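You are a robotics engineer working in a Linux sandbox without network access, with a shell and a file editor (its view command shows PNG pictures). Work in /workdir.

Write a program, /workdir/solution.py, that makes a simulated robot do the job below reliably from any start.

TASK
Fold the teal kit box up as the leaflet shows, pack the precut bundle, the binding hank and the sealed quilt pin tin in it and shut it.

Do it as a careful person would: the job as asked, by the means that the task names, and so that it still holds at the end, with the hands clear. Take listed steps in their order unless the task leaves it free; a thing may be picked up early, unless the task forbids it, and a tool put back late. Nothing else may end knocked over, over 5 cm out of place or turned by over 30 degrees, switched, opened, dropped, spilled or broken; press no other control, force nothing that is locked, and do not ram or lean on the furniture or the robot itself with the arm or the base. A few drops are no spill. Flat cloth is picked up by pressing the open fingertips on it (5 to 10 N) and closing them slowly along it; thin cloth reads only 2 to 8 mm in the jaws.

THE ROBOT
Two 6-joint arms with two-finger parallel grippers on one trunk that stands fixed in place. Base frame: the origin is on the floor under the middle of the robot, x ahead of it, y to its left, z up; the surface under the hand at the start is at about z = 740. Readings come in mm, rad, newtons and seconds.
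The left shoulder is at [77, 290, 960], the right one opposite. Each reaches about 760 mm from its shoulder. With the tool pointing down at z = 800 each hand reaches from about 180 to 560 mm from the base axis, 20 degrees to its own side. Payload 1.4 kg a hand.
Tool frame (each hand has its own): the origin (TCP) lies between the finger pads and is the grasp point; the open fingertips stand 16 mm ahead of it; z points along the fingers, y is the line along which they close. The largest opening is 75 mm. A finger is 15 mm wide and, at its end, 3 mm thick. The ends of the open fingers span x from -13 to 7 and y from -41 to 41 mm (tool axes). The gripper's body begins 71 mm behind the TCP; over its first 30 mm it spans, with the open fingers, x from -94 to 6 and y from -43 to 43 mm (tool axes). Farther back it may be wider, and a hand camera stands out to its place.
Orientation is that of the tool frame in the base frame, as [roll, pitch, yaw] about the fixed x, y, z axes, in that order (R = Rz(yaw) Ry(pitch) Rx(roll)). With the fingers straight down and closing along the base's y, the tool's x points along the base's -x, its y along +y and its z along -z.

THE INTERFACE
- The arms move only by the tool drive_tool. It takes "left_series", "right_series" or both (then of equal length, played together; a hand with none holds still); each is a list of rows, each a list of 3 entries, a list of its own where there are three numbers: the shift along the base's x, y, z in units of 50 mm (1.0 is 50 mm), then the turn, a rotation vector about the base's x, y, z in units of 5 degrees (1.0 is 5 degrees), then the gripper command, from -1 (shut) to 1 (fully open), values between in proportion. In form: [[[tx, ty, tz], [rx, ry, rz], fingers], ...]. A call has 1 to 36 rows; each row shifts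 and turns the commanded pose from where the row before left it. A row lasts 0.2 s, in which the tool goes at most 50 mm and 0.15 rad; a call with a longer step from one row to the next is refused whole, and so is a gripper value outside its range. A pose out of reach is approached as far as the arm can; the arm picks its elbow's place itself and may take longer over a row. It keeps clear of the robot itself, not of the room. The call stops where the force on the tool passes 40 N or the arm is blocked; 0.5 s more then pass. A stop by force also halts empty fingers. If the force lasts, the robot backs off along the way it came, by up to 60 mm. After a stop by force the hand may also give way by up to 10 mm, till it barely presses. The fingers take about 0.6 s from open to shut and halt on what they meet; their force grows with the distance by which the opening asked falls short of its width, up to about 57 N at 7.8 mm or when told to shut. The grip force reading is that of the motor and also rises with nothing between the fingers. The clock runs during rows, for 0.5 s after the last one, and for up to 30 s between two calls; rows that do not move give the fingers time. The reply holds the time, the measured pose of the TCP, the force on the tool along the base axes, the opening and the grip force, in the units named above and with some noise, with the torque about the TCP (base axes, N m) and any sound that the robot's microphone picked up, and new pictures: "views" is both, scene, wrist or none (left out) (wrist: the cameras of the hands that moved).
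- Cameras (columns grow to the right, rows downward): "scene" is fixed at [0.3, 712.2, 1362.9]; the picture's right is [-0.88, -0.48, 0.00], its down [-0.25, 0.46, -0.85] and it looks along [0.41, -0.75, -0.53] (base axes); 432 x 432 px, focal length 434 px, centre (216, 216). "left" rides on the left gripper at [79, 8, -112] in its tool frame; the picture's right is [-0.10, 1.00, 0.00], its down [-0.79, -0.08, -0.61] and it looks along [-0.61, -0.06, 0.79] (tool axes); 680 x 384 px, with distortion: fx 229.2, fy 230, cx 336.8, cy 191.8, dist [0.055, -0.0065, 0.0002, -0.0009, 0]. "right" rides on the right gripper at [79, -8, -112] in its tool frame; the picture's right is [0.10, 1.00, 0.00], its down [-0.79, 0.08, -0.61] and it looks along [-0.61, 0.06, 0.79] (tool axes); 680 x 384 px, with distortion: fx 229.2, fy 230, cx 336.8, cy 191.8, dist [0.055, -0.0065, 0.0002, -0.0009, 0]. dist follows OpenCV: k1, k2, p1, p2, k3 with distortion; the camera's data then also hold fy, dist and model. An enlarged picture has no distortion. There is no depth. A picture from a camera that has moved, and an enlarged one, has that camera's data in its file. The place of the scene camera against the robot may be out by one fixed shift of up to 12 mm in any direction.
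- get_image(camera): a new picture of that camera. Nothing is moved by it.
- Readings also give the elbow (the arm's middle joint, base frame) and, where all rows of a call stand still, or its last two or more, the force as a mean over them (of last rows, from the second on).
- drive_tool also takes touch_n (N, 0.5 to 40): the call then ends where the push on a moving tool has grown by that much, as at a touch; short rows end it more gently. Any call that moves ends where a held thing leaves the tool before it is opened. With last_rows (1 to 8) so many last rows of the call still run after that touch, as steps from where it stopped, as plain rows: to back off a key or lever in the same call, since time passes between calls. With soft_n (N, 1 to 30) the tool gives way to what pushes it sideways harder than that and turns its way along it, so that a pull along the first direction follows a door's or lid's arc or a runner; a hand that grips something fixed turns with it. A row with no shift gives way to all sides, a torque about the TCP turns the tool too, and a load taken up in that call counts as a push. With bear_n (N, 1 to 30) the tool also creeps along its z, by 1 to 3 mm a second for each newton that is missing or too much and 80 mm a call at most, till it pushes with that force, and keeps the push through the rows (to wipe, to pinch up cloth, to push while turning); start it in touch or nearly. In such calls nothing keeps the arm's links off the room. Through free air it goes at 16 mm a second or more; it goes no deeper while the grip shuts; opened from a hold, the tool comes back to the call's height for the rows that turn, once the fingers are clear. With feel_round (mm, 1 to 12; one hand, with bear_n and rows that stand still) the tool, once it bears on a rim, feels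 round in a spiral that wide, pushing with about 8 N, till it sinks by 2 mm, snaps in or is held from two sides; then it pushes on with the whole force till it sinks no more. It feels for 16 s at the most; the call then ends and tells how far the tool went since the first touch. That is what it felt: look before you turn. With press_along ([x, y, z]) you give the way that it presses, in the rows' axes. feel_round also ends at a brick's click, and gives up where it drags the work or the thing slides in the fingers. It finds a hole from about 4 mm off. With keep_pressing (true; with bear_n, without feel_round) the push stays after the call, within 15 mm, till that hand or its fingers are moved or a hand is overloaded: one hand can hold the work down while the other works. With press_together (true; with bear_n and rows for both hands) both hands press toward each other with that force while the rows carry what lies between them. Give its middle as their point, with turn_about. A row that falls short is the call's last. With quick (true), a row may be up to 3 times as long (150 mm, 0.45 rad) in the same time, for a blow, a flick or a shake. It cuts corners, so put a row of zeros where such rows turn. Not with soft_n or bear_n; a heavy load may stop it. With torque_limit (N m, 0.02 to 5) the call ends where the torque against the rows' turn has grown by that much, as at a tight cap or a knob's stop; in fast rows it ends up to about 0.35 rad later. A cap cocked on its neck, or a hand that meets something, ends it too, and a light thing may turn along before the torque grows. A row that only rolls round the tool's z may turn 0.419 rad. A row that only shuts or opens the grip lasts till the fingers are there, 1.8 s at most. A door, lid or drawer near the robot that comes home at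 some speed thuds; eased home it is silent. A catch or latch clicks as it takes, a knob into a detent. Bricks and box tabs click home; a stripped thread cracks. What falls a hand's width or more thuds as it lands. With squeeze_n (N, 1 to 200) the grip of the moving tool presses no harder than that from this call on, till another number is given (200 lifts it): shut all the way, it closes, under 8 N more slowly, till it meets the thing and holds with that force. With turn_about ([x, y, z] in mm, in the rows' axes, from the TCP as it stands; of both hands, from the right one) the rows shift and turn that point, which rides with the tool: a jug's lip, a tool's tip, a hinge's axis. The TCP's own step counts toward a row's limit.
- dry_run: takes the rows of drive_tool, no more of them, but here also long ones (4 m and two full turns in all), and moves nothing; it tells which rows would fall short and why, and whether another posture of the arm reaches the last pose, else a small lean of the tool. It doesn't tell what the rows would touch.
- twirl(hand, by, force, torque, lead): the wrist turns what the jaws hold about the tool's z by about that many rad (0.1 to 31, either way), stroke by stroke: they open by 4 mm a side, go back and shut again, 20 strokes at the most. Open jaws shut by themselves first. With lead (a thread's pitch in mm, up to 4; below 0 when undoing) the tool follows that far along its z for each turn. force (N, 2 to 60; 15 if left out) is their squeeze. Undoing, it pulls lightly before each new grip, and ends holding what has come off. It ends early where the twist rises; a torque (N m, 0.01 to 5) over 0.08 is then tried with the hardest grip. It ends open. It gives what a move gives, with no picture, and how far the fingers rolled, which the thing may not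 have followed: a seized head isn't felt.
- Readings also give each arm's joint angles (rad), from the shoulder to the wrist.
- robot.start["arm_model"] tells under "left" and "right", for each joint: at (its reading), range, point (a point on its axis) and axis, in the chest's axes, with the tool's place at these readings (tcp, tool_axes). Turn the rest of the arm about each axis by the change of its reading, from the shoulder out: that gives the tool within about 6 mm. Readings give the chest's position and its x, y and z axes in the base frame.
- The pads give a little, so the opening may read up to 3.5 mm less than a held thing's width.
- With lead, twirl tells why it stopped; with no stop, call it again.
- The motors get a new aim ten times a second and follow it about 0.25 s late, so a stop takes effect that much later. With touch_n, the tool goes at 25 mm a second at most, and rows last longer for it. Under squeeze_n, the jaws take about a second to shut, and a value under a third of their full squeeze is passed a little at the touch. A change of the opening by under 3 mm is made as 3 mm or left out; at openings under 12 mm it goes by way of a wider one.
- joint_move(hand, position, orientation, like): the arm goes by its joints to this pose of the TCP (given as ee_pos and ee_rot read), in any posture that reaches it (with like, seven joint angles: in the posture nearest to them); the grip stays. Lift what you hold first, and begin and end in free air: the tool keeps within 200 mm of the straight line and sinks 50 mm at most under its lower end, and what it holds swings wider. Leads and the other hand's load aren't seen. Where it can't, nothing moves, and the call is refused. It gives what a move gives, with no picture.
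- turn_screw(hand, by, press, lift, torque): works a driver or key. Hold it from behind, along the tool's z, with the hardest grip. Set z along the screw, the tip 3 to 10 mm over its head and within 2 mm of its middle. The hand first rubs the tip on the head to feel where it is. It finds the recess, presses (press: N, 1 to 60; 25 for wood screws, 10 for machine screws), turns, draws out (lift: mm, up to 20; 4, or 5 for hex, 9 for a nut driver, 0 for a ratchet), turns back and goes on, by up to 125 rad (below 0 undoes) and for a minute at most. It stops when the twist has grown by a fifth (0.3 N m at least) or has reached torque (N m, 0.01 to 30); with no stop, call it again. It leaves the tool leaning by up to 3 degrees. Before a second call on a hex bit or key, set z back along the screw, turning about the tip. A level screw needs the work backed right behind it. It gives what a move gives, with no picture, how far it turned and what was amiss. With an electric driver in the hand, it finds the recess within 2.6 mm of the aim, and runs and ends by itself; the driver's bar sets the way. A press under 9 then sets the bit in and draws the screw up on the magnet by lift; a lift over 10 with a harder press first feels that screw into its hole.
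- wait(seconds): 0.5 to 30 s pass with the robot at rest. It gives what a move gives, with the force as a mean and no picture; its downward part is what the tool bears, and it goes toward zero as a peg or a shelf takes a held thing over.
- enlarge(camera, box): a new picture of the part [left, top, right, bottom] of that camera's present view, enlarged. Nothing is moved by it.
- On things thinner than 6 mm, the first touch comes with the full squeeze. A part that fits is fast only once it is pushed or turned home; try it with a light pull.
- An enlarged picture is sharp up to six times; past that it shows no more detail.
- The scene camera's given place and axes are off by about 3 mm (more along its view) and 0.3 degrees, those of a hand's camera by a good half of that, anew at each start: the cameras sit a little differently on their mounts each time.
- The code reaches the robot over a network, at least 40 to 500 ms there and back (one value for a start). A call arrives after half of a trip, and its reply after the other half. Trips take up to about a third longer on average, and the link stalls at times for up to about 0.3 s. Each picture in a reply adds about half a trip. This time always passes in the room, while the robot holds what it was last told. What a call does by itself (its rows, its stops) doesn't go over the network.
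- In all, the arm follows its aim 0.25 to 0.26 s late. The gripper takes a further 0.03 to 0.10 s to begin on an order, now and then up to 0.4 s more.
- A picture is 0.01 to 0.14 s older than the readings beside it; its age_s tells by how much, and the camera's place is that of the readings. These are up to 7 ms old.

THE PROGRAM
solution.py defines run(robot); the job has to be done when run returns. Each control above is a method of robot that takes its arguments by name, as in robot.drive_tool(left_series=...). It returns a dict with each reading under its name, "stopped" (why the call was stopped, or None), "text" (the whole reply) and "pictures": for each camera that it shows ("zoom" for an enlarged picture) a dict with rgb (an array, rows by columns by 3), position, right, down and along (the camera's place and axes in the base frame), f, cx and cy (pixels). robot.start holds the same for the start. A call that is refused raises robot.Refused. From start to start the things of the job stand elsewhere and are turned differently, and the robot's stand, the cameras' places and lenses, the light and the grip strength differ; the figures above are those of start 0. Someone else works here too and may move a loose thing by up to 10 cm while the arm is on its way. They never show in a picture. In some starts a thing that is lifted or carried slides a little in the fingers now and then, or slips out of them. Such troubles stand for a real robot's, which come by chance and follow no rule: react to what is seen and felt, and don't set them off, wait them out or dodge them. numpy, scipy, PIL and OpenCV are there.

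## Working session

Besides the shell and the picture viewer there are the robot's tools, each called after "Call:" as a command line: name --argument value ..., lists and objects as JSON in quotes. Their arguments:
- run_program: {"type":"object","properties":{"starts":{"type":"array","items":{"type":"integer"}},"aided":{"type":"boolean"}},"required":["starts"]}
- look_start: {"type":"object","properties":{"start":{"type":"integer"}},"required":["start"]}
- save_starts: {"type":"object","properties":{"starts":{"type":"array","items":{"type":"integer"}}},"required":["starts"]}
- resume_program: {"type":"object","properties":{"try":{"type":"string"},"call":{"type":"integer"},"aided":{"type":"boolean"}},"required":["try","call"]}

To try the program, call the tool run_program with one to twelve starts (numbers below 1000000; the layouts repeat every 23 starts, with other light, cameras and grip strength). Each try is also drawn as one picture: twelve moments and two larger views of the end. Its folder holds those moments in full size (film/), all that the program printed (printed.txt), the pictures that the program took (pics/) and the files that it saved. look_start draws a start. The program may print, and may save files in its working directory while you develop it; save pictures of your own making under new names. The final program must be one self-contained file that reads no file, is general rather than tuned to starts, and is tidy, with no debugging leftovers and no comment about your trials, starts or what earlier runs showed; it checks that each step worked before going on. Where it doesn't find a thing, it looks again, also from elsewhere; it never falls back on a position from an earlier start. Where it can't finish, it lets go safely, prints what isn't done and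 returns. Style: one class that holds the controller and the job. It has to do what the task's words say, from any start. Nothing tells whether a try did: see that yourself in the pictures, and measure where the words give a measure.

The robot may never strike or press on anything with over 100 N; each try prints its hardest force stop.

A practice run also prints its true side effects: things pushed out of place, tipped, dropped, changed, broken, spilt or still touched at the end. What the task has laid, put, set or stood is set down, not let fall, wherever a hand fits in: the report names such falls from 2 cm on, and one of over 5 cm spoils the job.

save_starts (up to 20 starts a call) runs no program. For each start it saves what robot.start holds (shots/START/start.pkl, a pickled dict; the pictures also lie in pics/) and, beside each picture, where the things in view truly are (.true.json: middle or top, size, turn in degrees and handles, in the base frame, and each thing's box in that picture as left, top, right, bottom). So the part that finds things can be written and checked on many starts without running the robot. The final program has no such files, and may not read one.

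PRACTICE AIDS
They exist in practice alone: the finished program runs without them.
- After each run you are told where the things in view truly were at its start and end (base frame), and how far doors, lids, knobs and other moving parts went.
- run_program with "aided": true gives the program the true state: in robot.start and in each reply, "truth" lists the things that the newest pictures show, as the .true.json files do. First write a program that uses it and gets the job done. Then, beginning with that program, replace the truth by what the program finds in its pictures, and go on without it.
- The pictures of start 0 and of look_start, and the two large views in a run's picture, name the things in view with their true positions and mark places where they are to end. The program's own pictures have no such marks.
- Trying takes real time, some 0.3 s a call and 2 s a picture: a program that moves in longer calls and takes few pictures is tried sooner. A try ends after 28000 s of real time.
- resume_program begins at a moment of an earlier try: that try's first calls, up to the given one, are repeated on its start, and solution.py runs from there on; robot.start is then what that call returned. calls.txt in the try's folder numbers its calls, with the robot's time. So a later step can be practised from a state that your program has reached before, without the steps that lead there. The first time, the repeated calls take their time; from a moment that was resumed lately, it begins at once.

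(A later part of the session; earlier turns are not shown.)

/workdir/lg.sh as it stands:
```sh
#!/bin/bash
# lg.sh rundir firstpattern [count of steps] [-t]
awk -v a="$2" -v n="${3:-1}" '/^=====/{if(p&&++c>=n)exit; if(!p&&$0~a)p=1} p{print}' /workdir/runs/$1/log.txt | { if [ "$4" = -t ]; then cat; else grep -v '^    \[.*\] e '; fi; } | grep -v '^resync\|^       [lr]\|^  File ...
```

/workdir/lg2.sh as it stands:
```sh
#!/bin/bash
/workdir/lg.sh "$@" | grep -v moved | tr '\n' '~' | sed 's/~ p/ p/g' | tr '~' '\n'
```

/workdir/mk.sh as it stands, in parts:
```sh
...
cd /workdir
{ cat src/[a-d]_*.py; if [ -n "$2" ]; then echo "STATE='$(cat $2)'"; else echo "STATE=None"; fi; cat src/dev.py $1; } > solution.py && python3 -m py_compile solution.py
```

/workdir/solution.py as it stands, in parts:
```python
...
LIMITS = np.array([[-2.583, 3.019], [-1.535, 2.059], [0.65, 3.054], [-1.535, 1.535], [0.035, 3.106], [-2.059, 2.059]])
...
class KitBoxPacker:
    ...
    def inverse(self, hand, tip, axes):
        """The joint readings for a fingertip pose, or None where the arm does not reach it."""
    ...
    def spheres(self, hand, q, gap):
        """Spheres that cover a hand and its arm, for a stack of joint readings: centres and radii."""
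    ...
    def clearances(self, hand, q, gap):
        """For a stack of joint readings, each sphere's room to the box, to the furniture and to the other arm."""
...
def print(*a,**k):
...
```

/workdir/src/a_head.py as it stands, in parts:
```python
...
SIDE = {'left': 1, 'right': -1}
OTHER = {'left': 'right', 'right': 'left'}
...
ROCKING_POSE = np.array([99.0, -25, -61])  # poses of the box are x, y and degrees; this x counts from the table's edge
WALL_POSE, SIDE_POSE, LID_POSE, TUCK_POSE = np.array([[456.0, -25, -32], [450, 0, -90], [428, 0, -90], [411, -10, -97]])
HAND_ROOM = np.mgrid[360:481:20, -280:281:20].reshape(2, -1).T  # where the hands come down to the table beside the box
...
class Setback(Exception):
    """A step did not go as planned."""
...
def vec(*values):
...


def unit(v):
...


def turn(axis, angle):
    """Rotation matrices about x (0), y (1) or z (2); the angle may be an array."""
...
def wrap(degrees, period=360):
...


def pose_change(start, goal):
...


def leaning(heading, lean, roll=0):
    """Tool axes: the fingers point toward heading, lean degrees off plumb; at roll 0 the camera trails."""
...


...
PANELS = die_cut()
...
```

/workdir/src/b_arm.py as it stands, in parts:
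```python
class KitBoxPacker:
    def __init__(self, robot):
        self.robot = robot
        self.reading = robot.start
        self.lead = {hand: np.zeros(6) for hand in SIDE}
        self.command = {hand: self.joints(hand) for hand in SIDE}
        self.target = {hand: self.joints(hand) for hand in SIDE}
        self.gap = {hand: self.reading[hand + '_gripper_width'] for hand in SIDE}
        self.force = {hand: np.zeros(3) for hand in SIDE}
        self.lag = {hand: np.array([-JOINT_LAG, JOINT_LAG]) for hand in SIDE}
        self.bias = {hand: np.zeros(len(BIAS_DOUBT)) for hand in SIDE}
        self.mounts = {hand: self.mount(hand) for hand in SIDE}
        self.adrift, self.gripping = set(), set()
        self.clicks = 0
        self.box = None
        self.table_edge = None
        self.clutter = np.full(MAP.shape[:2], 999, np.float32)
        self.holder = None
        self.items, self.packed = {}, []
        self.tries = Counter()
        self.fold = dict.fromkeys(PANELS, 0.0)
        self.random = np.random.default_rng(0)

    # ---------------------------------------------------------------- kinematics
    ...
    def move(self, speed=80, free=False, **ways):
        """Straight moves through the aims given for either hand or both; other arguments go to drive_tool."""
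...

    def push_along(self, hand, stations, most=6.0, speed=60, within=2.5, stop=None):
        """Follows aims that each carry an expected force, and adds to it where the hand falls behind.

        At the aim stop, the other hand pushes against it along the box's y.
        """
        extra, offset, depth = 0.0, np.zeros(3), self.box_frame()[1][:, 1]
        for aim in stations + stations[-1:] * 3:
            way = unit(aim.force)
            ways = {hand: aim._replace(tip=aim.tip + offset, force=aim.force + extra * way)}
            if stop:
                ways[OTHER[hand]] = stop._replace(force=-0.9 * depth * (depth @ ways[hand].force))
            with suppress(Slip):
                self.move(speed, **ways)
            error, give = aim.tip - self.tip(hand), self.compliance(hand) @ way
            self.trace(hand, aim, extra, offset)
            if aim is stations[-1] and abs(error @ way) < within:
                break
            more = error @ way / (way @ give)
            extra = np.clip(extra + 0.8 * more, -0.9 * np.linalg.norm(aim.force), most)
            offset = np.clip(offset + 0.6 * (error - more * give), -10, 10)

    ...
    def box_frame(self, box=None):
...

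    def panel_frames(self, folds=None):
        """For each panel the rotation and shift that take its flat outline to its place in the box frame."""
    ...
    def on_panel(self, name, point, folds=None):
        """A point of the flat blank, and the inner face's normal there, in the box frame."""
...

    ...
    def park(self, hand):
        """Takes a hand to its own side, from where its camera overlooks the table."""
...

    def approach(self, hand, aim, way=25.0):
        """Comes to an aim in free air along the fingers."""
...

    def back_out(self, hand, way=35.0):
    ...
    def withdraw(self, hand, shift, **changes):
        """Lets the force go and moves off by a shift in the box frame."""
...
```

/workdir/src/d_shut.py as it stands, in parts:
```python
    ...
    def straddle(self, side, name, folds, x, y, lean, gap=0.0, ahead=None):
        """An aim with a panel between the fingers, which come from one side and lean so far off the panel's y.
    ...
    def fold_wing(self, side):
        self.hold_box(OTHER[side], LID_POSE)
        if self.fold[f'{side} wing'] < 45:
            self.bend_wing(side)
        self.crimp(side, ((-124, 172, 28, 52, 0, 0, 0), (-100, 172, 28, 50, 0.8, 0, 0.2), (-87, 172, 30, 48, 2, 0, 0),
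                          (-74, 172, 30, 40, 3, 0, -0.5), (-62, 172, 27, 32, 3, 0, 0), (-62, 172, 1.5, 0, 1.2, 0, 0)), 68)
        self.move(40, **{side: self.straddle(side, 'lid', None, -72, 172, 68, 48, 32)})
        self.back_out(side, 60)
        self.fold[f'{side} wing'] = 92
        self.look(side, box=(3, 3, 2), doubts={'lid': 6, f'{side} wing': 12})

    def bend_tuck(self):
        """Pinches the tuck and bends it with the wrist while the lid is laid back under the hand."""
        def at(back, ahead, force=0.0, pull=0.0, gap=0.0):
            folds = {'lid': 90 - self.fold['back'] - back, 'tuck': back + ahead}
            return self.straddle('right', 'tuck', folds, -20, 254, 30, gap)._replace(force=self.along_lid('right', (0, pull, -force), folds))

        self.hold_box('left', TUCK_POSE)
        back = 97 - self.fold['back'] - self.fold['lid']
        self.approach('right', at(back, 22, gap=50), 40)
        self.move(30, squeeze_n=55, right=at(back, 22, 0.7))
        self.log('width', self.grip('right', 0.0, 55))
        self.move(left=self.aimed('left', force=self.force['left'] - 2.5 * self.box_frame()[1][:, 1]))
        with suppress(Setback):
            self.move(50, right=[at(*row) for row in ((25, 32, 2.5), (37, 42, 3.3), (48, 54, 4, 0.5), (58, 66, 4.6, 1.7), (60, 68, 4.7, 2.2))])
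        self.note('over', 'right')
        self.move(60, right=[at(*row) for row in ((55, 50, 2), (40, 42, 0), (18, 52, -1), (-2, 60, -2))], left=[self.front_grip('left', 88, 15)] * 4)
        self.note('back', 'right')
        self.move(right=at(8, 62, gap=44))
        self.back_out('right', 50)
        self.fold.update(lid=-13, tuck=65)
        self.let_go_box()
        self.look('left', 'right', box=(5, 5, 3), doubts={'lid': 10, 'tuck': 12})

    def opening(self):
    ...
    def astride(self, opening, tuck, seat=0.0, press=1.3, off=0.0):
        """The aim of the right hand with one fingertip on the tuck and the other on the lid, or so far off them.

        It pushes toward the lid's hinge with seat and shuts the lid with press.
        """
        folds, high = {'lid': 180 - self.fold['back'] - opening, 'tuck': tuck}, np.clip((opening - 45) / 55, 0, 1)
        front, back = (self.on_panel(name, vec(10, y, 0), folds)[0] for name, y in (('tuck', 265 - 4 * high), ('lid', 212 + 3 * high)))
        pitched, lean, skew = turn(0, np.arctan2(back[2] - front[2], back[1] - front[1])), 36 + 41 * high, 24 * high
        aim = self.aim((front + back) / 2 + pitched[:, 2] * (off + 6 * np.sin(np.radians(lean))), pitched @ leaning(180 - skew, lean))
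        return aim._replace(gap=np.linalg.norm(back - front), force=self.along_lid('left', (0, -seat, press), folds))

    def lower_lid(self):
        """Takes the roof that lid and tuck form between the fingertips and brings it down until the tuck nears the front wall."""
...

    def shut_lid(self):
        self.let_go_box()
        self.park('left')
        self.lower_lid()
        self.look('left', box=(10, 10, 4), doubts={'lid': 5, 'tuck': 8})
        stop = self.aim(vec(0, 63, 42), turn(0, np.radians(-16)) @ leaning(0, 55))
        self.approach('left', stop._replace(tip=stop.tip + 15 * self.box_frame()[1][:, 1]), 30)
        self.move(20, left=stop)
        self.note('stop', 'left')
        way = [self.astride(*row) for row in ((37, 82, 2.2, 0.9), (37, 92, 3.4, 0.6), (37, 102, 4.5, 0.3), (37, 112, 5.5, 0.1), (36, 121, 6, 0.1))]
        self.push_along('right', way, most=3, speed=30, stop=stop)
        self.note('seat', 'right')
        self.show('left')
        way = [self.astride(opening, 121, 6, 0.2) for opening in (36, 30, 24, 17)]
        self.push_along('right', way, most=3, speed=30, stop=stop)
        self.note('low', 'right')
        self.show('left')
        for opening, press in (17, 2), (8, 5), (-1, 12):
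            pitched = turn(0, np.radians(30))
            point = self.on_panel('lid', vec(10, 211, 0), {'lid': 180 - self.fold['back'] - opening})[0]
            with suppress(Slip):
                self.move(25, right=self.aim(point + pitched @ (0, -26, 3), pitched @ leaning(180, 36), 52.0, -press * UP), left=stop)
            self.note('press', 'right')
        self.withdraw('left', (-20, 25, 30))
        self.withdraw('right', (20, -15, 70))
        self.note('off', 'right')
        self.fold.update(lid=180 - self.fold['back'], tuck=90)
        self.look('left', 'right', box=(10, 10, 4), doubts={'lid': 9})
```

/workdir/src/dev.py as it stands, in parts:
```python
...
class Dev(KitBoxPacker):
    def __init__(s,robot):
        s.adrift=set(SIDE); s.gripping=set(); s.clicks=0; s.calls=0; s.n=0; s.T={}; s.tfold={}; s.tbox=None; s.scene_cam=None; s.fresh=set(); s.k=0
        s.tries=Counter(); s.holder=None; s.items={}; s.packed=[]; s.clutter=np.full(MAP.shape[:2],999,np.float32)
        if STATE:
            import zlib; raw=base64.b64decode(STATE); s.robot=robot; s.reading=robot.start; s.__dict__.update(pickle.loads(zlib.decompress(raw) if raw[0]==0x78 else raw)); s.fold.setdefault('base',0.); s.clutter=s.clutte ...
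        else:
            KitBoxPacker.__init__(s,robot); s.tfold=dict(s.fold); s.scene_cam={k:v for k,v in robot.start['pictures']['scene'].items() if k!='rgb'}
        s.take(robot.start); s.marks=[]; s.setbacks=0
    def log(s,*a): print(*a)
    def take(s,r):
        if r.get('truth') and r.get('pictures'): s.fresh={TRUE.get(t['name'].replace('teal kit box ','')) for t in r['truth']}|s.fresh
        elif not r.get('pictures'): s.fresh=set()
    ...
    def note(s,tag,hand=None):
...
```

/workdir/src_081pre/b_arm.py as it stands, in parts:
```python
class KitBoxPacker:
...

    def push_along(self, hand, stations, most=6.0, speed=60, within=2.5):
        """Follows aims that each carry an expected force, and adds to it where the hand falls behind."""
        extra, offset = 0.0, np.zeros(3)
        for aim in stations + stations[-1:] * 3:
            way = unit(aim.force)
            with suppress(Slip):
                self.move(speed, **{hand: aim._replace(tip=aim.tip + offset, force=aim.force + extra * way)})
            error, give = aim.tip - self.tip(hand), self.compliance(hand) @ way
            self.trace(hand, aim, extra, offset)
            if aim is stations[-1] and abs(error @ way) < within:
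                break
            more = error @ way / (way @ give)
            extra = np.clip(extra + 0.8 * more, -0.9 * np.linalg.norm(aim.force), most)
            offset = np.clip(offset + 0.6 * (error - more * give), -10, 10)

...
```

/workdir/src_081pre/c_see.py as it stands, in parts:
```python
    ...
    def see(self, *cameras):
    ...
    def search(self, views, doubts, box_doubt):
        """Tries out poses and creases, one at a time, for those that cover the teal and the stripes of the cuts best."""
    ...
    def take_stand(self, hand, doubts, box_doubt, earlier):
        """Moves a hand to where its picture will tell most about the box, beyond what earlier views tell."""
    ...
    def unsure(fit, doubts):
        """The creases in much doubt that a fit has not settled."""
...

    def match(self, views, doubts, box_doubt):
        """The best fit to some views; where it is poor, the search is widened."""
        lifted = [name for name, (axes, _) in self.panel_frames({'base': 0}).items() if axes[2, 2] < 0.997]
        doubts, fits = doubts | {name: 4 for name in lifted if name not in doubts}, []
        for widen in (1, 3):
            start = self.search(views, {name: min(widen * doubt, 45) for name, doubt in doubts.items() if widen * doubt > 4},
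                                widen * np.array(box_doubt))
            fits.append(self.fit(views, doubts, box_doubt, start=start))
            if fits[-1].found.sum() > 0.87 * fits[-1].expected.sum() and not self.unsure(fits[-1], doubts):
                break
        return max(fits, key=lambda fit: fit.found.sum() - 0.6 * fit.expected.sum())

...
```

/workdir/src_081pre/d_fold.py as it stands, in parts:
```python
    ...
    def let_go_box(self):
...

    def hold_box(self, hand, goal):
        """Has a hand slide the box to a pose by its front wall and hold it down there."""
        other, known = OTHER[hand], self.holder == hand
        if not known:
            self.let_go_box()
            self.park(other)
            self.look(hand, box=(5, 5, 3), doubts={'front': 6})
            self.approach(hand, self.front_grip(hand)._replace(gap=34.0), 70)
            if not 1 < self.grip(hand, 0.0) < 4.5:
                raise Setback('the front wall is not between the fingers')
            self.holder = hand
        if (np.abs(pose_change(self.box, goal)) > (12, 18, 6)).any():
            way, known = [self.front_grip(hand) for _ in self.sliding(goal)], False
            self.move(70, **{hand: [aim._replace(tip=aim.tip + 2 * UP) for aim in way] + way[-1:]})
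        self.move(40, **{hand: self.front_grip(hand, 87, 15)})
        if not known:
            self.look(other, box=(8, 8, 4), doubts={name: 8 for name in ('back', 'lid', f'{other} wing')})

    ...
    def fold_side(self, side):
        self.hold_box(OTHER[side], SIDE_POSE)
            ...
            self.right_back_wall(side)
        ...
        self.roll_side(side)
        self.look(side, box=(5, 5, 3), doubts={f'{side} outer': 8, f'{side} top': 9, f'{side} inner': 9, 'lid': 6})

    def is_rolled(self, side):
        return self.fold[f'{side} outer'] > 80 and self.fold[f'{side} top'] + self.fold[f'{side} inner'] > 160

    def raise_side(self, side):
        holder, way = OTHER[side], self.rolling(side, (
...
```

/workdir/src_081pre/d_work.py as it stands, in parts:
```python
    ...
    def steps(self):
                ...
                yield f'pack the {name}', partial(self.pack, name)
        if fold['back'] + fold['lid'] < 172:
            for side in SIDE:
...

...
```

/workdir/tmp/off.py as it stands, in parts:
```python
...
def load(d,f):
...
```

```bash
cd /workdir && cp -r src src_084 && python3 - <<'E'
import re
p='src/d_shut.py'; s=open(p).read()
i=s.index("    def shut_lid(self):")
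s=s[:i]+'''    def tuck_in(self):
        """Bends the tuck in between the fingertips, while the left hand backs the box, and lowers it behind the front wall."""
        self.look('left', box=(10, 10, 4), doubts={'lid': 5, 'tuck': 8})
        if abs(self.opening() - 40) > 12:
            raise Setback('the lid has not come down with the hand')
        stop, depth = self.aim(vec(10, 62, 42), turn(0, np.radians(-16)) @ leaning(0, 55)), self.box_frame()[1][:, 1]
        self.approach('left', stop._replace(tip=stop.tip + 15 * depth), 30)
        self.move(20, left=stop)
        self.note('stop', 'left')
        for row in ((37, 82, 2.2, 1), (37, 92, 3.5, 0.7), (36, 102, 4.4, 0.5), (35, 111, 4.8, 0.4), (34, 119, 4.8, 0.4),
                    (29, 119, 3.5, 0.9), (23, 119, 2.5, 1.5), (15, 119, 1.2, 2.2)):
            aim = self.astride(*row)
            with suppress(Slip):
                self.move(30, right=aim, left=stop._replace(force=-0.55 * depth * (depth @ aim.force)))
            self.note('seat', 'right')
        self.fold.update(lid=163 - self.fold['back'], tuck=119)
        self.withdraw('left', (-25, 20, 60))

    def on_lid(self, opening, force=0.0, off=0.0):
        point, inward = self.on_panel('lid', vec(-30, 208, -off), {'lid': 180 - self.fold['back'] - opening})
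        return self.aim(point, leaning(0, 40), 0.0, force * inward)

    def shut_lid(self):
        self.let_go_box()
        if self.opening() > 22:
            self.park('left')
            self.lower_lid()
            self.tuck_in()
        start = self.opening()
        self.approach('left', self.on_lid(start, off=16), 25)
        self.move(30, left=[self.on_lid(start), self.on_lid(start - 3, 3.5)])
        self.note('held', 'left')
        if self.force['right'].any():
            with suppress(Slip):
                self.back_out('right', 50)
            self.note('out', 'right')
        self.move(25, left=[self.on_lid(start / 3, 5), self.on_lid(-2, 12)])
        self.note('home', 'left')
        self.withdraw('left', (-20, 0, 50))
        self.note('off', 'left')
        self.fold.update(lid=50, tuck=62)
        self.look('left', 'right', box=(10, 10, 4), doubts={'lid': 9, 'tuck': 6}, rival={'lid': 90, 'tuck': 88})
'''
s=s.replace("(58, 66, 4.6, 1.7), (60, 68, 4.7, 2.2))","(57, 64, 4.6, 1.7), (59, 66, 4.7, 2.2))")
s=s.replace("""        self.look(side, box=(3, 3, 2), doubts={'lid': 6, f'{side} wing': 12})
""","""        self.look(side, box=(3, 3, 2), doubts={'lid': 6, f'{side} wing': 12})
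        if self.fold[f'{side} wing'] >= 80:
            self.lock({f'{side} wing': 92})
""")
open(p,'w').write(s)

p='src/b_arm.py'; s=open(p).read()
a=s.index("    def push_along("); b=s.index("            error, give = aim.tip")
s=s[:a]+'''    def push_along(self, hand, stations, most=6.0, speed=60, within=2.5):
        """Follows aims that each carry an expected force, and adds to it where the hand falls behind."""
        extra, offset = 0.0, np.zeros(3)
        for aim in stations + stations[-1:] * 3:
            way = unit(aim.force)
            with suppress(Slip):
                self.move(speed, **{hand: aim._replace(tip=aim.tip + offset, force=aim.force + extra * way)})
'''+s[b:]
s=s.replace("""        self.fold = dict.fromkeys(PANELS, 0.0)
        self.random""","""        self.fold = dict.fromkeys(PANELS, 0.0)
        self.locked = {'base'}
        self.random""").replace("self.locked = {'base'}","self.locked = set()")
open(p,'w').write(s)

p='src/c_see.py'; s=open(p).read()
a=s.index("    def match(self"); 
s=s[:a]+'''    def match(self, views, doubts, box_doubt, guess):
        """Fits to some views, from a guess of the creases; where the first one is poor, the search is widened."""
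        known, self.fold, fits = self.fold, self.fold | guess, []
        lifted = [name for name, (axes, _) in self.panel_frames({'base': 0}).items() if axes[2, 2] < 0.997]
        doubts = doubts | {name: 4 for name in lifted if name not in doubts and name not in self.locked}
        for widen in (1, 3):
            start = self.search(views, {name: min(widen * doubt, 45) for name, doubt in doubts.items() if widen * doubt > 4},
                                widen * np.array(box_doubt))
            fits.append(self.fit(views, doubts, box_doubt, start=start))
            if fits[-1].found.sum() > 0.87 * fits[-1].expected.sum() and not self.unsure(fits[-1], doubts):
                break
        self.fold = known
        return fits

    def look(self, *hands, box=(6, 6, 3), doubts=None, stay=False, rival=None):
        """Brings the pose of the box and its creases up to date, with the cameras of free hands.

        Doubts say how far off they may be, and rival how else the creases may stand. The hands go from one viewpoint
        to another until the pictures agree; with stay, the first pictures are taken from where they are.
        """
        views, doubts = [], {name: doubt for name, doubt in (doubts or {}).items() if name not in self.locked}
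        for attempt in range(4):
            for hand in hands:
                if attempt or not stay:
                    self.take_stand(hand, doubts, box, views)
                views += self.see(hand)
            fits = self.match(views, doubts, box, {}) + (self.match(views, doubts, box, rival) if rival else [])
            fit = max(fits, key=lambda fit: fit.found.sum() - 0.6 * fit.expected.sum())
            agrees = fit.found.sum() > max(60, (0.8 - 0.05 * attempt) * fit.expected.sum()) and fit.spread[:3].max() < 2.5
            self.log('  seen', *(f'{it.found.sum()}/{it.expected.sum()}' for it in fits), fit.spread[:3 + len(doubts)], self.unsure(fit, doubts))
            if agrees and (attempt > 1 or not self.unsure(fit, doubts)):
                self.box = vec(*fit.box[:2], wrap(fit.box[2]))
                self.fold.update(fit.folds)
                return views
        raise Setback('the box is not to be made out in the pictures')

    def lock(self, folds):
        """Takes some creases to stay at these angles from now on."""
        self.fold.update(folds)
        self.locked.update(folds)
'''
open(p,'w').write(s)

p='src/d_fold.py'; s=open(p).read()
s=s.replace("""f'{side} inner': 9, 'lid': 6})
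""","""f'{side} inner': 9, 'lid': 6})
        if self.is_rolled(side):
            self.lock({f'{side} {panel}': 90 for panel in ('outer', 'front ear', 'back ear')} | {f'{side} top': 85, f'{side} inner': 94})
            if self.is_rolled(OTHER[side]):
                self.lock({'front': 89.5, 'back': 90})
""")
open(p,'w').write(s)

p='src/d_work.py'; s=open(p).read()
s=s.replace("if fold['back'] + fold['lid'] < 172:","if self.opening() > 4:")
open(p,'w').write(s)

p='src/dev.py'; s=open(p).read()
s=s.replace("s.tries=Counter();","s.tries=Counter(); s.locked=set();")
s=s.replace("s.clutter=s.clutter.astype(np.float32)\n","""s.clutter=s.clutter.astype(np.float32)
            if not s.locked:
                for side in SIDE:
                    if s.is_rolled(side): s.lock({f'{side} {panel}': 90 for panel in ('outer', 'front ear', 'back ear')} | {f'{side} top': 85, f'{side} inner': 94})
                    if s.fold[f'{side} wing']>=80: s.lock({f'{side} wing':92})
                if all(map(s.is_rolled,SIDE)): s.lock({'front':89.5,'back':90})
""")
open(p,'w').write(s)
E
cat src/e2.py src/e4.py; cat dry.py | head -60; ./mk.sh src/e2.py && time python3 dry.py | tail -30
```

```text
def run(robot):
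    global LOUD; LOUD=True
    d=Dev(robot); d.table_edge=EDGE=225; d.box=ROCKING_POSE+(EDGE,0,0)
    d.items={'precut bundle':vec(500,-380,0),'binding hank':vec(450,400,20),'pin tin':vec(620,-330,0)}
    d.grip=lambda h,g,s=0:(d.gap.__setitem__(h,g),2.5 if s!=15 else ITEMS[[n for n in ITEMS if n not in d.packed][0]].width)[1]
    d.find_item=lambda n,*a:d.items[n]; d.see=lambda *a:[]; d.begin=lambda n:print('==',n)
    d.go()
def run(robot):
    global LOUD,TRACE
    TRACE=2
    Dev(robot).go()
# runs solution.py without physics: checks reach and routes
import sys,pickle,os,numpy as np
os.makedirs('/workdir/tmp/dry',exist_ok=True); os.chdir('/workdir/tmp/dry')
G={'__name__':'x'}; exec(compile(open('/workdir/solution.py').read(),'solution.py','exec'),G); A=G['Aided']; K=G['KitBoxPacker']
V='-v' in sys.argv; LOW=[]
def play(s,paths,free=False,**o):
    for h,p in paths.items():
        Q=np.array([x[0] for x in p]); room=min(s.joint_room(q) for q in Q); C=s.clearances(h,Q,max(x[1] for x in p)); C[:,1,s.spheres(h,Q[:1],0)[1]<30]=99; c=C.min((0,2)).round()
        cs,rs=s.spheres(h,Q,max(x[1] for x in p)); m=cs[...,2]-rs<764; LOW.append((sys._getframe(3).f_code.co_name,len(s.packed)+s.is_rolled('left'),np.c_[cs[m],np.broadcast_to(rs,m.shape)[m]]))
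        s.target[h],s.gap[h],s.force[h]=p[-1]; s.command[h]=p[-1][0]
        if V or room<.08 or c[1:].min()<0: print('   ',sys._getframe(2).f_code.co_name,sys._getframe(2).f_lineno,h,len(p),s.in_box(s.tip(h)).round(),'room %.2f'%room,c)
A.play=play; A.joints=lambda s,h:s.target[h] if hasattr(s,'target') and h in s.target else np.delete(np.array(s.reading[h+'_joint angles'],float),2)
A.look=lambda s,*a,**k:[]; A.note=lambda s,*a,**k:None; A.call=lambda s,*a,**k:s.reading; A.show=lambda *a:None; A.trace=lambda *a:None; A.angles=lambda *a:None; A.zoom=lambda *a,**k:None; A.mark=lambda s,n:print('mark',n); A.take=lambda *a:None; A.resume_exactly=lambda s,h:s.adrift.discard(h); A.log=lambda s,*a:None if a and a[0] in('resync','      ') else print(*a); A.DRY=True
class R: Refused=RuntimeError; start=pickle.load(open('/workdir/shots/19/start.pkl','rb'))
G['run'](R()); print('dry ok')
pickle.dump(LOW,open('/workdir/tmp/low.pkl','wb'))
== shut the lid
    approach 568 right 44 [ 28. -36. 164.] room 0.04 [ -4. -13.  85.]
    approach 568 left 27 [-15.  82.  59.] room 0.07 [14. 33. 68.]
    tuck_in 1446 right 3 [ 10. -42.  73.] room 0.15 [-10. -27.  64.]
    withdraw 579 left 6 [-15.  82. 102.] room 0.07 [-9. 41. 68.]
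    withdraw 579 right 5 [ 39. -79.  89.] room 0.10 [ -7. -28.  14.]
== shut the lid
    approach 568 right 50 [ 28. -36. 164.] room 0.04 [ -3. -14. 137.]
    approach 568 left 27 [-15.  82.  59.] room 0.05 [14. 31. 68.]
    tuck_in 1446 right 3 [ 10. -42.  73.] room 0.15 [-10. -27.  64.]
    withdraw 579 left 6 [-15.  82. 102.] room 0.07 [-9. 41. 68.]
    withdraw 579 right 5 [ 39. -79.  89.] room 0.10 [ -7. -28.  14.]
== shut the lid
    approach 568 right 56 [ 28. -36. 164.] room 0.04 [ -3. -13. 136.]
    approach 568 left 27 [-15.  82.  59.] room 0.06 [14. 32. 68.]
    tuck_in 1446 right 3 [ 10. -42.  73.] room 0.15 [-10. -27.  64.]
    withdraw 579 left 6 [-15.  82. 102.] room 0.07 [-9. 41. 68.]
    withdraw 579 right 5 [ 39. -79.  89.] room 0.10 [ -7. -28.  14.]
== shut the lid
    approach 568 right 58 [ 28. -36. 164.] room 0.04 [ -3. -13. 141.]
    approach 568 left 27 [-15.  82.  59.] room 0.06 [14. 31. 68.]
    tuck_in 1446 right 3 [ 10. -42.  73.] room 0.15 [-10. -27.  64.]
    withdraw 579 left 6 [-15.  82. 102.] room 0.07 [-9. 41. 68.]
    withdraw 579 right 5 [ 39. -79.  89.] room 0.10 [ -7. -28.  14.]
    withdraw 579 right 2 [ 39. -79.  89.] room 0.10 [ -2. -20.  95.]
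    withdraw 579 right 4 [  60. -105.  100.] room 0.10 [ -2. -24.  95.]
    park 563 right 47 [298. -45. 180.] room 0.04 [ 11. -14.  94.]
Not done: shut the lid.

dry ok
real	0m14.257s
user	0m13.445s
sys	0m0.334s
```

```bash
cd /workdir && cat > tmp/w5.py <<'E'
import sys,pickle,os,numpy as np
os.chdir('/workdir/tmp/dry')
G={'__name__':'x'}; exec(compile(open('/workdir/solution.py').read(),'solution.py','exec'),G); globals().update({k:v for k,v in G.items() if k[0]!='_'})
class R: Refused=RuntimeError; start=pickle.load(open('/workdir/shots/19/start.pkl','rb'))
d=KitBoxPacker(R()); d.table_edge=225
d.fold.update({n:90 for n in PANELS if n!='base'},lid=-13,tuck=62)
def test(h,aims):
    room=9;fur=999;j=None
    for a in aims:
        q=d.inverse(h,a.tip,a.axes)
        if q is None: return '  --   '
        r=np.minimum(q-LIMITS[:,0],LIMITS[:,1]-q)
        if r.min()<room: room=r.min(); j=r.argmin()+1
        c=d.clearances(h,q[None],a.gap)[0,1]; rs=d.spheres(h,q[None],0)[1]; fur=min(fur,c[rs>30].min())
    return '%.2f j%d %3d'%(room,j,fur)
for x in (411,425,440,455):
  for y in (-30,-10,10):
    for yaw in (-105,-97,-90,-82):
        d.box=vec(x,y,yaw)
        a=d.astride(103,62,off=14); roof=[a,a._replace(tip=a.tip-30*a.axes[:,2])]+[d.astride(o,75) for o in (90,75,60,36)]
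        low=[d.astride(*r) for r in ((37,82),(34,119),(15,119))]
        stop=d.aim(vec(10, 62, 42), turn(0, np.radians(-16)) @ leaning(0, 55)); s2=stop._replace(tip=stop.tip+15*d.box_frame()[1][:,1])
        print(x,y,yaw,'|',test('right',roof),'|',test('right',low),'|',test('left',[stop,s2,s2._replace(tip=s2.tip-30*s2.axes[:,2])]),'|',test('left',[d.on_lid(17,off=16),d.on_lid(-2)]))
E
python3 tmp/w5.py
```

```text
(no output)
```

```bash
cd /workdir && sed -i 's/^G={/import builtins\nG={/; s/^class R:/print=builtins.print\nclass R:/' tmp/w5.py && python3 tmp/w5.py
```

```text
411 -30 -105 | 0.55 j5  55 | 0.22 j4 -28 |   --    | 0.82 j4  55
411 -30 -97 | 0.49 j5  55 | 0.07 j4 -27 | 0.06 j3  40 | 0.91 j5  55
411 -30 -90 | 0.38 j3  39 |   --    | 0.44 j3  55 | 0.97 j5  55
411 -30 -82 |   --    |   --    | 0.62 j5  55 | 1.04 j3  55
411 -10 -105 | 0.58 j5  55 | 0.30 j4 -28 |   --    | 0.79 j6  55
411 -10 -97 | 0.51 j5  55 | 0.15 j4 -27 | 0.12 j3  39 | 0.90 j5  55
411 -10 -90 | 0.40 j3  40 | 0.05 j4 -22 | 0.47 j3  55 | 0.95 j5  55
411 -10 -82 |   --    |   --    | 0.61 j5  55 | 0.99 j3  55
411 10 -105 | 0.60 j5  55 | 0.37 j4 -28 |   --    | 0.74 j6  55
411 10 -97 | 0.53 j5  55 | 0.22 j4 -27 | 0.16 j3  38 | 0.89 j5  55
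411 10 -90 | 0.41 j3  43 | 0.12 j4 -22 | 0.49 j3  54 | 0.93 j5  55
411 10 -82 |   --    | 0.04 j4 -20 | 0.59 j5  55 | 0.95 j3  55
425 -30 -105 | 0.55 j5  55 | 0.23 j4 -24 |   --    | 0.78 j4  55
425 -30 -97 | 0.49 j5  52 | 0.10 j4 -19 |   --    | 0.91 j5  55
425 -30 -90 | 0.23 j3  24 |   --    | 0.30 j3  43 | 0.96 j5  55
425 -30 -82 |   --    |   --    | 0.60 j3  55 | 1.04 j5  55
425 -10 -105 | 0.57 j5  55 | 0.30 j4 -24 |   --    | 0.76 j4  55
425 -10 -97 | 0.51 j5  54 | 0.17 j4 -19 |   --    | 0.90 j5  55
425 -10 -90 | 0.25 j3  26 | 0.08 j4 -19 | 0.33 j3  41 | 0.94 j5  55
425 -10 -82 |   --    |   --    | 0.60 j5  55 | 1.02 j5  55
425 10 -105 | 0.60 j5  55 | 0.37 j4 -24 |   --    | 0.72 j6  55
425 10 -97 | 0.53 j5  55 | 0.24 j4 -18 |   --    | 0.88 j5  55
425 10 -90 | 0.26 j3  28 | 0.14 j4 -19 | 0.36 j3  40 | 0.93 j5  55
425 10 -82 |   --    | 0.08 j4 -11 | 0.59 j5  55 | 1.00 j5  55
440 -30 -105 | 0.55 j5  55 | 0.25 j4 -18 |   --    | 0.73 j4  55
440 -30 -97 | 0.47 j3  37 | 0.12 j4 -15 |   --    | 0.90 j5  55
440 -30 -90 |   --    | 0.05 j4 -10 | 0.11 j3  28 | 0.95 j5  55
440 -30 -82 |   --    |   --    | 0.48 j3  51 | 1.03 j5  55
440 -10 -105 | 0.57 j5  55 | 0.32 j4 -17 |   --    | 0.71 j4  55
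440 -10 -97 | 0.48 j3  39 | 0.19 j4 -14 |   --    | 0.89 j5  55
440 -10 -90 | 0.04 j3  11 | 0.11 j4 -10 | 0.15 j3  26 | 0.94 j5  55
440 -10 -82 |   --    | 0.06 j4 -11 | 0.52 j3  49 | 1.01 j5  55
440 10 -105 | 0.60 j5  55 | 0.38 j4 -16 |   --    | 0.69 j4  55
440 10 -97 | 0.49 j3  41 | 0.25 j4 -13 |   --    | 0.87 j4  55
440 10 -90 | 0.05 j3  13 | 0.17 j4 -10 | 0.18 j3  25 | 0.92 j5  55
440 10 -82 |   --    | 0.12 j4 -11 | 0.55 j3  47 | 0.99 j5  55
455 -30 -105 | 0.54 j5  53 | 0.27 j4  -7 |   --    | 0.67 j4  55
455 -30 -97 | 0.32 j3  22 | 0.15 j4 -10 |   --    | 0.85 j3  55
455 -30 -90 |   --    | 0.09 j4 -11 |   --    | 0.95 j5  55
455 -30 -82 |   --    | 0.06 j4 -10 | 0.34 j3  36 | 1.02 j5  55
455 -10 -105 | 0.57 j5  55 | 0.33 j4  -7 |   --    | 0.66 j4  55
455 -10 -97 | 0.34 j3  24 | 0.21 j4  -9 |   --    | 0.85 j4  55
455 -10 -90 |   --    | 0.14 j4 -10 |   --    | 0.93 j5  55
455 -10 -82 |   --    | 0.11 j4 -11 | 0.38 j3  34 | 1.00 j5  55
455 10 -105 | 0.59 j5  55 | 0.39 j4  -6 |   --    | 0.64 j4  55
455 10 -97 | 0.35 j3  26 | 0.27 j4  -9 |   --    | 0.83 j4  55
455 10 -90 |   --    | 0.20 j4 -10 |   --    | 0.92 j5  55
455 10 -82 |   --    | 0.16 j4 -10 | 0.42 j3  32 | 0.98 j5  55
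```

```bash
cd /workdir && python3 - <<'E'
s=open('tmp/w5.py').read()
s=s[:s.index('for x in (411')]+'''
def ast(opening,tuck,lean,yt=265,yl=212):
    folds={'lid':90-opening,'tuck':tuck}
    front, back = (d.on_panel(name, vec(10, y, 0), folds)[0] for name, y in (('tuck', yt), ('lid', yl)))
    pitched=turn(0, np.arctan2(back[2] - front[2], back[1] - front[1]))
    return d.aim((front + back) / 2 + pitched[:, 2] * (6 * np.sin(np.radians(lean))), pitched @ leaning(180, lean),np.linalg.norm(back - front))
for x in (405,415,425):
  for y in (-10,15,40):
    for yaw in (-100,-94,-88):
        d.box=vec(x,y,yaw)
        bend=[d.straddle('right','tuck',{'lid':-b,'tuck':b+a},-20,254,30,0) for b,a in ((15,22),(37,42),(59,66),(-2,60))]
        a=d.astride(103,62,off=14); roof=[a,a._replace(tip=a.tip-30*a.axes[:,2])]+[d.astride(o,75) for o in (90,75,60,36)]
        stop=d.aim(vec(-5, 62, 42), turn(0, np.radians(-16)) @ leaning(0, 55)); s2=stop._replace(tip=stop.tip+15*d.box_frame()[1][:,1])
        print(x,y,yaw,'|',test('right',bend),'|',test('right',roof),'|',test('left',[stop,s2,s2._replace(tip=s2.tip-30*s2.axes[:,2])]),'|',*[test('right',[ast(34,119,l),ast(15,119,l)])+';' for l in (36,46)],test('right',[ast(34,119,36),ast(23,119,36,263,211),ast(15,112,36,259,209)]))
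'''
open('tmp/w6.py','w').write(s)
E
python3 tmp/w6.py
```

```text
405 -10 -100 | 0.68 j4  55 | 0.53 j5  55 |   --    | 0.20 j4 -31;   --   ; 0.48 j3   9
405 -10 -94 | 0.66 j3  55 | 0.49 j5  55 | 0.37 j3  50 | 0.09 j4 -27;   --   ; 0.42 j3  14
405 -10 -88 | 0.64 j3  55 | 0.35 j3  39 | 0.57 j5  55 |   --   ;   --   ; 0.38 j3  14
405 15 -100 | 0.72 j4  55 | 0.56 j5  55 | 0.04 j3  35 | 0.29 j4 -31; 0.05 j4 -32; 0.57 j3   9
405 15 -94 | 0.72 j4  55 | 0.51 j5  55 | 0.39 j3  48 | 0.18 j4 -27;   --   ; 0.51 j3  14
405 15 -88 | 0.72 j3  55 | 0.36 j3  42 | 0.56 j5  55 | 0.10 j4 -25;   --   ; 0.46 j3  14
405 40 -100 | 0.77 j4  55 | 0.60 j5  55 | 0.07 j3  34 | 0.37 j4 -31; 0.13 j4 -32; 0.67 j3   9
405 40 -94 | 0.76 j4  55 | 0.54 j5  55 | 0.40 j3  48 | 0.27 j4 -27; 0.06 j4 -27; 0.60 j3  14
405 40 -88 | 0.73 j3  55 | 0.35 j3  44 | 0.55 j5  55 | 0.19 j4 -25;   --   ; 0.55 j3  14
415 -10 -100 | 0.70 j4  55 | 0.53 j5  55 |   --    | 0.20 j4 -27;   --   ; 0.50 j3  14
415 -10 -94 | 0.69 j3  55 | 0.49 j5  52 | 0.25 j3  40 | 0.11 j4 -24;   --   ; 0.45 j3  14
415 -10 -88 | 0.67 j3  55 | 0.24 j3  29 | 0.54 j3  55 | 0.04 j4 -20;   --   ; 0.40 j3  14
415 15 -100 | 0.74 j4  55 | 0.56 j5  55 |   --    | 0.29 j4 -27; 0.06 j4 -27; 0.59 j3  14
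415 15 -94 | 0.74 j4  55 | 0.51 j5  55 | 0.28 j3  38 | 0.20 j4 -24;   --   ; 0.53 j3  14
415 15 -88 | 0.72 j6  55 | 0.25 j3  31 | 0.55 j3  55 | 0.12 j4 -19;   --   ; 0.49 j3  14
415 40 -100 | 0.78 j3  55 | 0.59 j5  55 |   --    | 0.38 j4 -27; 0.15 j4 -27; 0.69 j3  14
415 40 -94 | 0.73 j3  55 | 0.54 j5  55 | 0.29 j3  37 | 0.28 j4 -24; 0.08 j4 -24; 0.62 j3  14
415 40 -88 | 0.67 j3  55 | 0.24 j3  34 | 0.55 j5  53 | 0.20 j4 -19; 0.04 j4 -20; 0.57 j3  14
425 -10 -100 | 0.72 j4  55 | 0.53 j5  55 |   --    | 0.21 j4 -21;   --   ; 0.52 j3  14
425 -10 -94 | 0.72 j4  55 | 0.47 j3  42 | 0.12 j3  29 | 0.13 j4 -19;   --   ; 0.47 j3  15
425 -10 -88 | 0.70 j6  55 | 0.11 j3  19 | 0.45 j3  46 | 0.06 j4 -19;   --   ; 0.43 j3  21
425 15 -100 | 0.76 j4  55 | 0.56 j5  55 |   --    | 0.30 j4 -21; 0.08 j4 -23; 0.61 j3  14
425 15 -94 | 0.76 j6  55 | 0.48 j3  45 | 0.15 j3  28 | 0.21 j4 -19;   --   ; 0.56 j3  15
425 15 -88 | 0.70 j3  55 | 0.12 j3  21 | 0.47 j3  44 | 0.14 j4 -18;   --   ; 0.51 j3  21
425 40 -100 | 0.72 j3  55 | 0.59 j5  55 |   --    | 0.38 j4 -21; 0.16 j4 -22; 0.71 j3  14
425 40 -94 | 0.67 j3  55 | 0.46 j3  48 | 0.17 j3  27 | 0.29 j4 -19; 0.10 j4 -20; 0.65 j3  15
425 40 -88 | 0.62 j3  55 | 0.10 j3  24 | 0.47 j3  43 | 0.22 j4 -16; 0.06 j4 -20; 0.60 j3  21
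```

```bash
cd /workdir && python3 - <<'E'
p='src/d_shut.py'; s=open(p).read()
s=s.replace("""        front, back = (self.on_panel(name, vec(10, y, 0), folds)[0] for name, y in (('tuck', 265 - 4 * high), ('lid', 212 + 3 * high)))
""","""        front, back = (self.on_panel(name, vec(10, np.interp(opening, (13, 34, 45, 100), places), 0), folds)[0]
                       for name, places in (('tuck', (259.5, 265, 265, 261)), ('lid', (206, 212, 212, 215))))
""")
s=s.replace("(29, 119, 3.5, 0.9), (23, 119, 2.5, 1.5), (15, 119, 1.2, 2.2)):","(29, 119, 3.7, 0.9), (22, 118, 2.8, 1.6), (13, 114, 1.2, 2.4)):")
s=s.replace("self.fold.update(lid=163 - self.fold['back'], tuck=119)","self.fold.update(lid=165 - self.fold['back'], tuck=114)")
s=s.replace("vec(10, 62, 42)","vec(-5, 62, 42)")
s=s.replace("self.hold_box('left', TUCK_POSE)","self.hold_box('left', TUCK_POSE, (7, 18, 3))")
open(p,'w').write(s)
p='src/d_fold.py'; s=open(p).read()
s=s.replace("def hold_box(self, hand, goal):","def hold_box(self, hand, goal, within=(12, 18, 6)):").replace("pose_change(self.box, goal)) > (12, 18, 6))","pose_change(self.box, goal)) > within)")
open(p,'w').write(s)
p='src/a_head.py'; s=open(p).read()
s=s.replace("[411, -10, -97]","[408, 10, -92]")
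open(p,'w').write(s)
p='dry.py'; s=open(p).read()
s=s.replace("A.look=lambda s,*a,**k:[];","A.look=lambda s,*a,**k:s.fold.update(k.get('rival') or {}) or [];")
open(p,'w').write(s)
E
./mk.sh src/e2.py && python3 dry.py | tail -12; ./mk.sh src/e4.py runs/080_start17/state_714.txt
```

```text
== fold the left wing
width 2.5
width 2.5
== fold the right wing
width 2.5
width 2.5
== fold the tuck
width 2.5
== shut the lid
The box is folded, packed and shut.

dry ok
```

Call:
resume_program --try "080_start17" --call 714 --aided true

```text
start 17: the program ran to its end; ended at 1406 s after 95 calls; force stops 0; side effects: none; picture: runs/085_start17/film.png
truly, at the start (base frame, mm): teal kit box middle [351.0, 81.0, 741.0], turned -112.0 degrees; precut bundle middle [540.0, -211.0, 749.0], turned -17.0 degrees; teal kit box inside top [354.0, 79.0, 743.0], turned -112.0 degrees; binding hank middle [369.0, 431.0, 748.0], turned 140.0 degrees; sealed quilt pin tin middle [334.0, -304.0, 748.0], turned -49.0 degrees; teal kit box right inner wall middle [280.0, -97.0, 741.0], turned to 0.0 degrees (shut 90.0, open 0.0); teal kit box right wall top middle [291.0, -68.0, 741.0], turned to 0.0 degrees (shut 90.0, open 0.0); teal kit box right outer wall middle [303.0, -38.0, 741.0], turned to -0.0 degrees (shut 90.0, open 0.0); teal kit box right back ear middle [386.0, -64.0, 741.0], turned to 0.0 degrees (shut 90.0, open 0.0); teal kit box front wall middle [269.0, 113.0, 741.0], turned to 0.0 degrees (shut 90.0, open 0.0); teal kit box left front ear middle [315.0, 225.0, 741.0], turned to -0.0 degrees (shut 90.0, open 0.0); teal kit box right front ear middle [225.0, 0.0, 741.0], turned to -0.0 degrees (shut 90.0, open 0.0); teal kit box left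 outer wall middle [398.0, 199.0, 741.0], turned to -0.0 degrees (shut 90.0, open 0.0); teal kit box right lid wing middle [474.0, -85.0, 741.0], turned to 0.0 degrees (shut 90.0, open 0.0); teal kit box left wall top middle [410.0, 229.0, 741.0], turned to 0.0 degrees (shut 90.0, open 0.0); teal kit box back wall middle [433.0, 48.0, 741.0], turned to -0.0 degrees (shut 90.0, open 0.0)
truly, at the end (base frame, mm): teal kit box left wall top middle [413.0, 122.0, 800.0], turned to 80.2 degrees (shut 90.0, open 0.0); teal kit box left outer wall middle [413.0, 126.0, 771.0], turned to 89.6 degrees (shut 90.0, open 0.0); folded t-shirt middle [380.0, -495.0, 771.0], turned -89.0 degrees; teal kit box left inner wall middle [414.0, 119.0, 772.0], turned to 99.0 degrees (shut 90.0, open 0.0); teal kit box left lid wing middle [414.0, 113.0, 776.0], turned to 92.9 degrees (shut 90.0, open 0.0); folded t-shirt middle [383.0, -491.0, 750.0], turned -91.0 degrees; teal kit box right wall top middle [421.0, -68.0, 800.0], turned to 78.2 degrees (shut 90.0, open 0.0); teal kit box right outer wall middle [421.0, -71.0, 771.0], turned to 89.6 degrees (shut 90.0, open 0.0); teal kit box right inner wall middle [421.0, -64.0, 772.0], turned to 100.9 degrees (shut 90.0, open 0.0); teal kit box lid middle [418.0, 27.0, 797.0], turned to 91.0 degrees (shut 90.0, open 0.0); teal kit box front wall middle [357.0, 25.0, 770.0], turned to 87.7 degrees (shut 90.0, open 0.0); teal kit box tuck flap middle [361.0, 25.0, 769.0], turned to 88.5 degrees (shut 90.0, open 0.0); teal kit box back wall middle [476.0, 30.0, 771.0], turned to 91.3 degrees (shut 90.0, open 0.0)
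truly, parts that move: teal kit box right inner wall turns from 90 (shut) to 0 (open) degrees: 0 at the start, 0 to 100.9 on the way, 100.9 at the end; teal kit box right wall top turns from 90 (shut) to 0 (open) degrees: 0 at the start, 0 to 78.2 on the way, 78.2 at the end; teal kit box right outer wall turns from 90 (shut) to 0 (open) degrees: -0 at the start, -0 to 89.6 on the way, 89.6 at the end; teal kit box right back ear turns from 90 (shut) to 0 (open) degrees: 0 at the start, 0 to 0 on the way, 0 at the end; teal kit box front wall turns from 90 (shut) to 0 (open) degrees: 0 at the start, 0 to 88.5 on the way, 87.7 at the end; teal kit box left front ear turns from 90 (shut) to 0 (open) degrees: -0 at the start, -0 to 89.5 on the way, 89.5 at the end; teal kit box right front ear turns from 90 (shut) to 0 (open) degrees: -0 at the start, -0 to 89.5 on the way, 89.5 at the end; teal kit box left outer wall turns from 90 (shut) to 0 (open) degrees: -0 at the start, -0 to 89.6 on the way, 89.6 at the end
The box is folded, packed and shut.
ft@714 sl@738
```

```bash
cd /workdir && ./lg2.sh 085_start17 'fold the tuck' 2 -t | cut -c1-220
```

```text
===== fold the tuck @714 t=1254 p151
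 seen 188/229 181/230 [2.1 1.7 0.4 0.6] []
look p152 [413.6 18.5 -92.2] [2.6 0.5 -1.2] back=90/90 lid=-9/-9 rw=92/93 rt=85/78 ri=94/101
width 4.9
over r p=[22 141 131] err=[2.1 4.6 3.7] F=[-0 4.3 -2.9] w=2.0 p153 [412 18 -91] front=87 back=84 lid=-48 tuck=122 lfe=90 lbe=90 lw=93 lo=90 lt=80 li=99 rfe=90? rbe=90? rw=93 ro=90? rt=78? ri=101?
back r p=[20 34 185] err=[0.1 -1.2 -0.6] F=[0 -2 -0.1] w=2.0 p154 [411 18 -92] back=91 lid=1 tuck=57
 seen 365/427 359/420 [1.4 1.2 0.2 0.3 0.4] []
look p156 [414.8 23.5 -92.2] [1.8 -0.5 -0.2] lid=-8/-10 tuck=62/63 rt=85/78 ri=94/101
===== shut the lid @738 t=1298 p156
above r p=[9 81 182] err=[-1 1.5 -2.5] F=[0 0 0] w=41.1 p157 [413 24 -92] lid=-10 tuck=63
roof r p=[11 64 172] err=[0.9 -1.6 -3 ] F=[0 -0.4 -1.7] w=41.1 p158 [413 24 -92] lid=-4
roof r p=[12 45 172] err=[1.6 -1.2 -2 ] F=[0 -0.4 -2.5] w=41.1 p159 [413 24 -92] lid=6 tuck=65
roof r p=[10 27 167] err=[0.4 -1.6 -3.2] F=[0 -0.2 -2.4] w=41.1 p160 [413 24 -92] lid=15
roof r p=[10 10 163] err=[0.3 -2.1 -0.7] F=[-0 -0 -2.2] w=41.1 p161 [413 24 -92] lid=19 tuck=72
roof r p=[12 -2 156] err=[1.9 1.5 0.9] F=[0 0 -2] w=44.4 p162 [413 24 -92] lid=24 tuck=74
roof r p=[11 -16 147] err=[1.1 2.2 2.3] F=[0 0.1 -1.9] w=44.4 p163 [413 24 -92] lid=32
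roof r p=[9 -25 136] err=[-0.9 5.4 5 ] F=[-0 0.1 -1.7] w=44.4 p164 [412 25 -92] lid=39 tuck=77
roof r p=[8 -37 124] err=[-1.6 3.8 6.4] F=[-0 0 -1.6] w=47.4 p165 [412 25 -92] lid=47 tuck=75
 seen 122/148 120/148 [2.1 1.9 0.4 0.7 1.2] []
look p166 [410.5 22.4 -92.8] [-1.5 -2.6 -0.8] lid=49/47 tuck=75/75 rt=85/78 ri=94/101
stop l p=[-7 66 37] err=[-1.9 4.4 -4.9] F=[0 0 0] w=0.0 p167 [412 25 -92] 
seat r p=[11 -39 117] err=[0.9 -1.7 1.2] F=[-0 1.2 -2.1] w=44.4 p168 [408 24 -91] lid=51 tuck=80
seat r p=[12 -36 114] err=[2.2 -0.7 0.9] F=[-0 2.4 -2.7] w=41.5 p169 [408 24 -90] tuck=89
seat r p=[13 -37 110] err=[3 -2.2 0 ] F=[-0 3.3 -3 ] w=38.6 p170 [408 24 -90] lid=53 tuck=99
seat r p=[13 -37 101] err=[3.2 -3.5 -5.7] F=[-0 3.7 -3.1] w=34.5 p171 [408 24 -90] lid=59 tuck=107
seat r p=[16 -35 95] err=[6.3 -2.8 -9.9] F=[-0 3.8 -3 ] w=32.5 p172 [410 22 -88] lid=62 tuck=114
seat r p=[16 -34 93] err=[6.1 1 -4 ] F=[0 2.8 -2.6] w=30.3 p173 [410 22 -87] lid=64 tuck=117
seat r p=[16 -37 82] err=[5.6 0.7 -4.4] F=[0 2 -2.5] w=30.3 p174 [412 23 -87] lid=71 tuck=112
seat r p=[11 -39 74] err=[1.2 1.2 2.4] F=[0 0.6 -2.6] w=29.9 p175 [416 26 -88] lid=76 tuck=105
held l p=[-32 -29 81] err=[-1.8 0.4 1.1] F=[-0 -0.7 -3.4] w=0.0 p176 [418 27 -88] lid=79 tuck=100
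out r p=[36 -67 109] err=[-1.9 2 5.2] F=[0 0 0] w=32.6 p177 [418 27 -88] lid=84 tuck=94
home l p=[-38 -38 59] err=[-7.9 -6 1 ] F=[0 0.4 -12 ] w=0.0 p178 [417 27 -88] lid=91 tuck=88
off l p=[-58 -35 110] err=[-0.5 2.8 0.9] F=[0 0 0] w=0.0 p179 [417 27 -88] 
 seen 382/444 359/417 361/462 357/417 [1.5 1.3 0.3 0.4 0.9] []
look p181 [418.8 26.1 -88.9] [1.8 -0.9 -0.9] lid=86/91 tuck=91/88 rt=85/78 ri=94/101
The box is folded, packed and shut.
```

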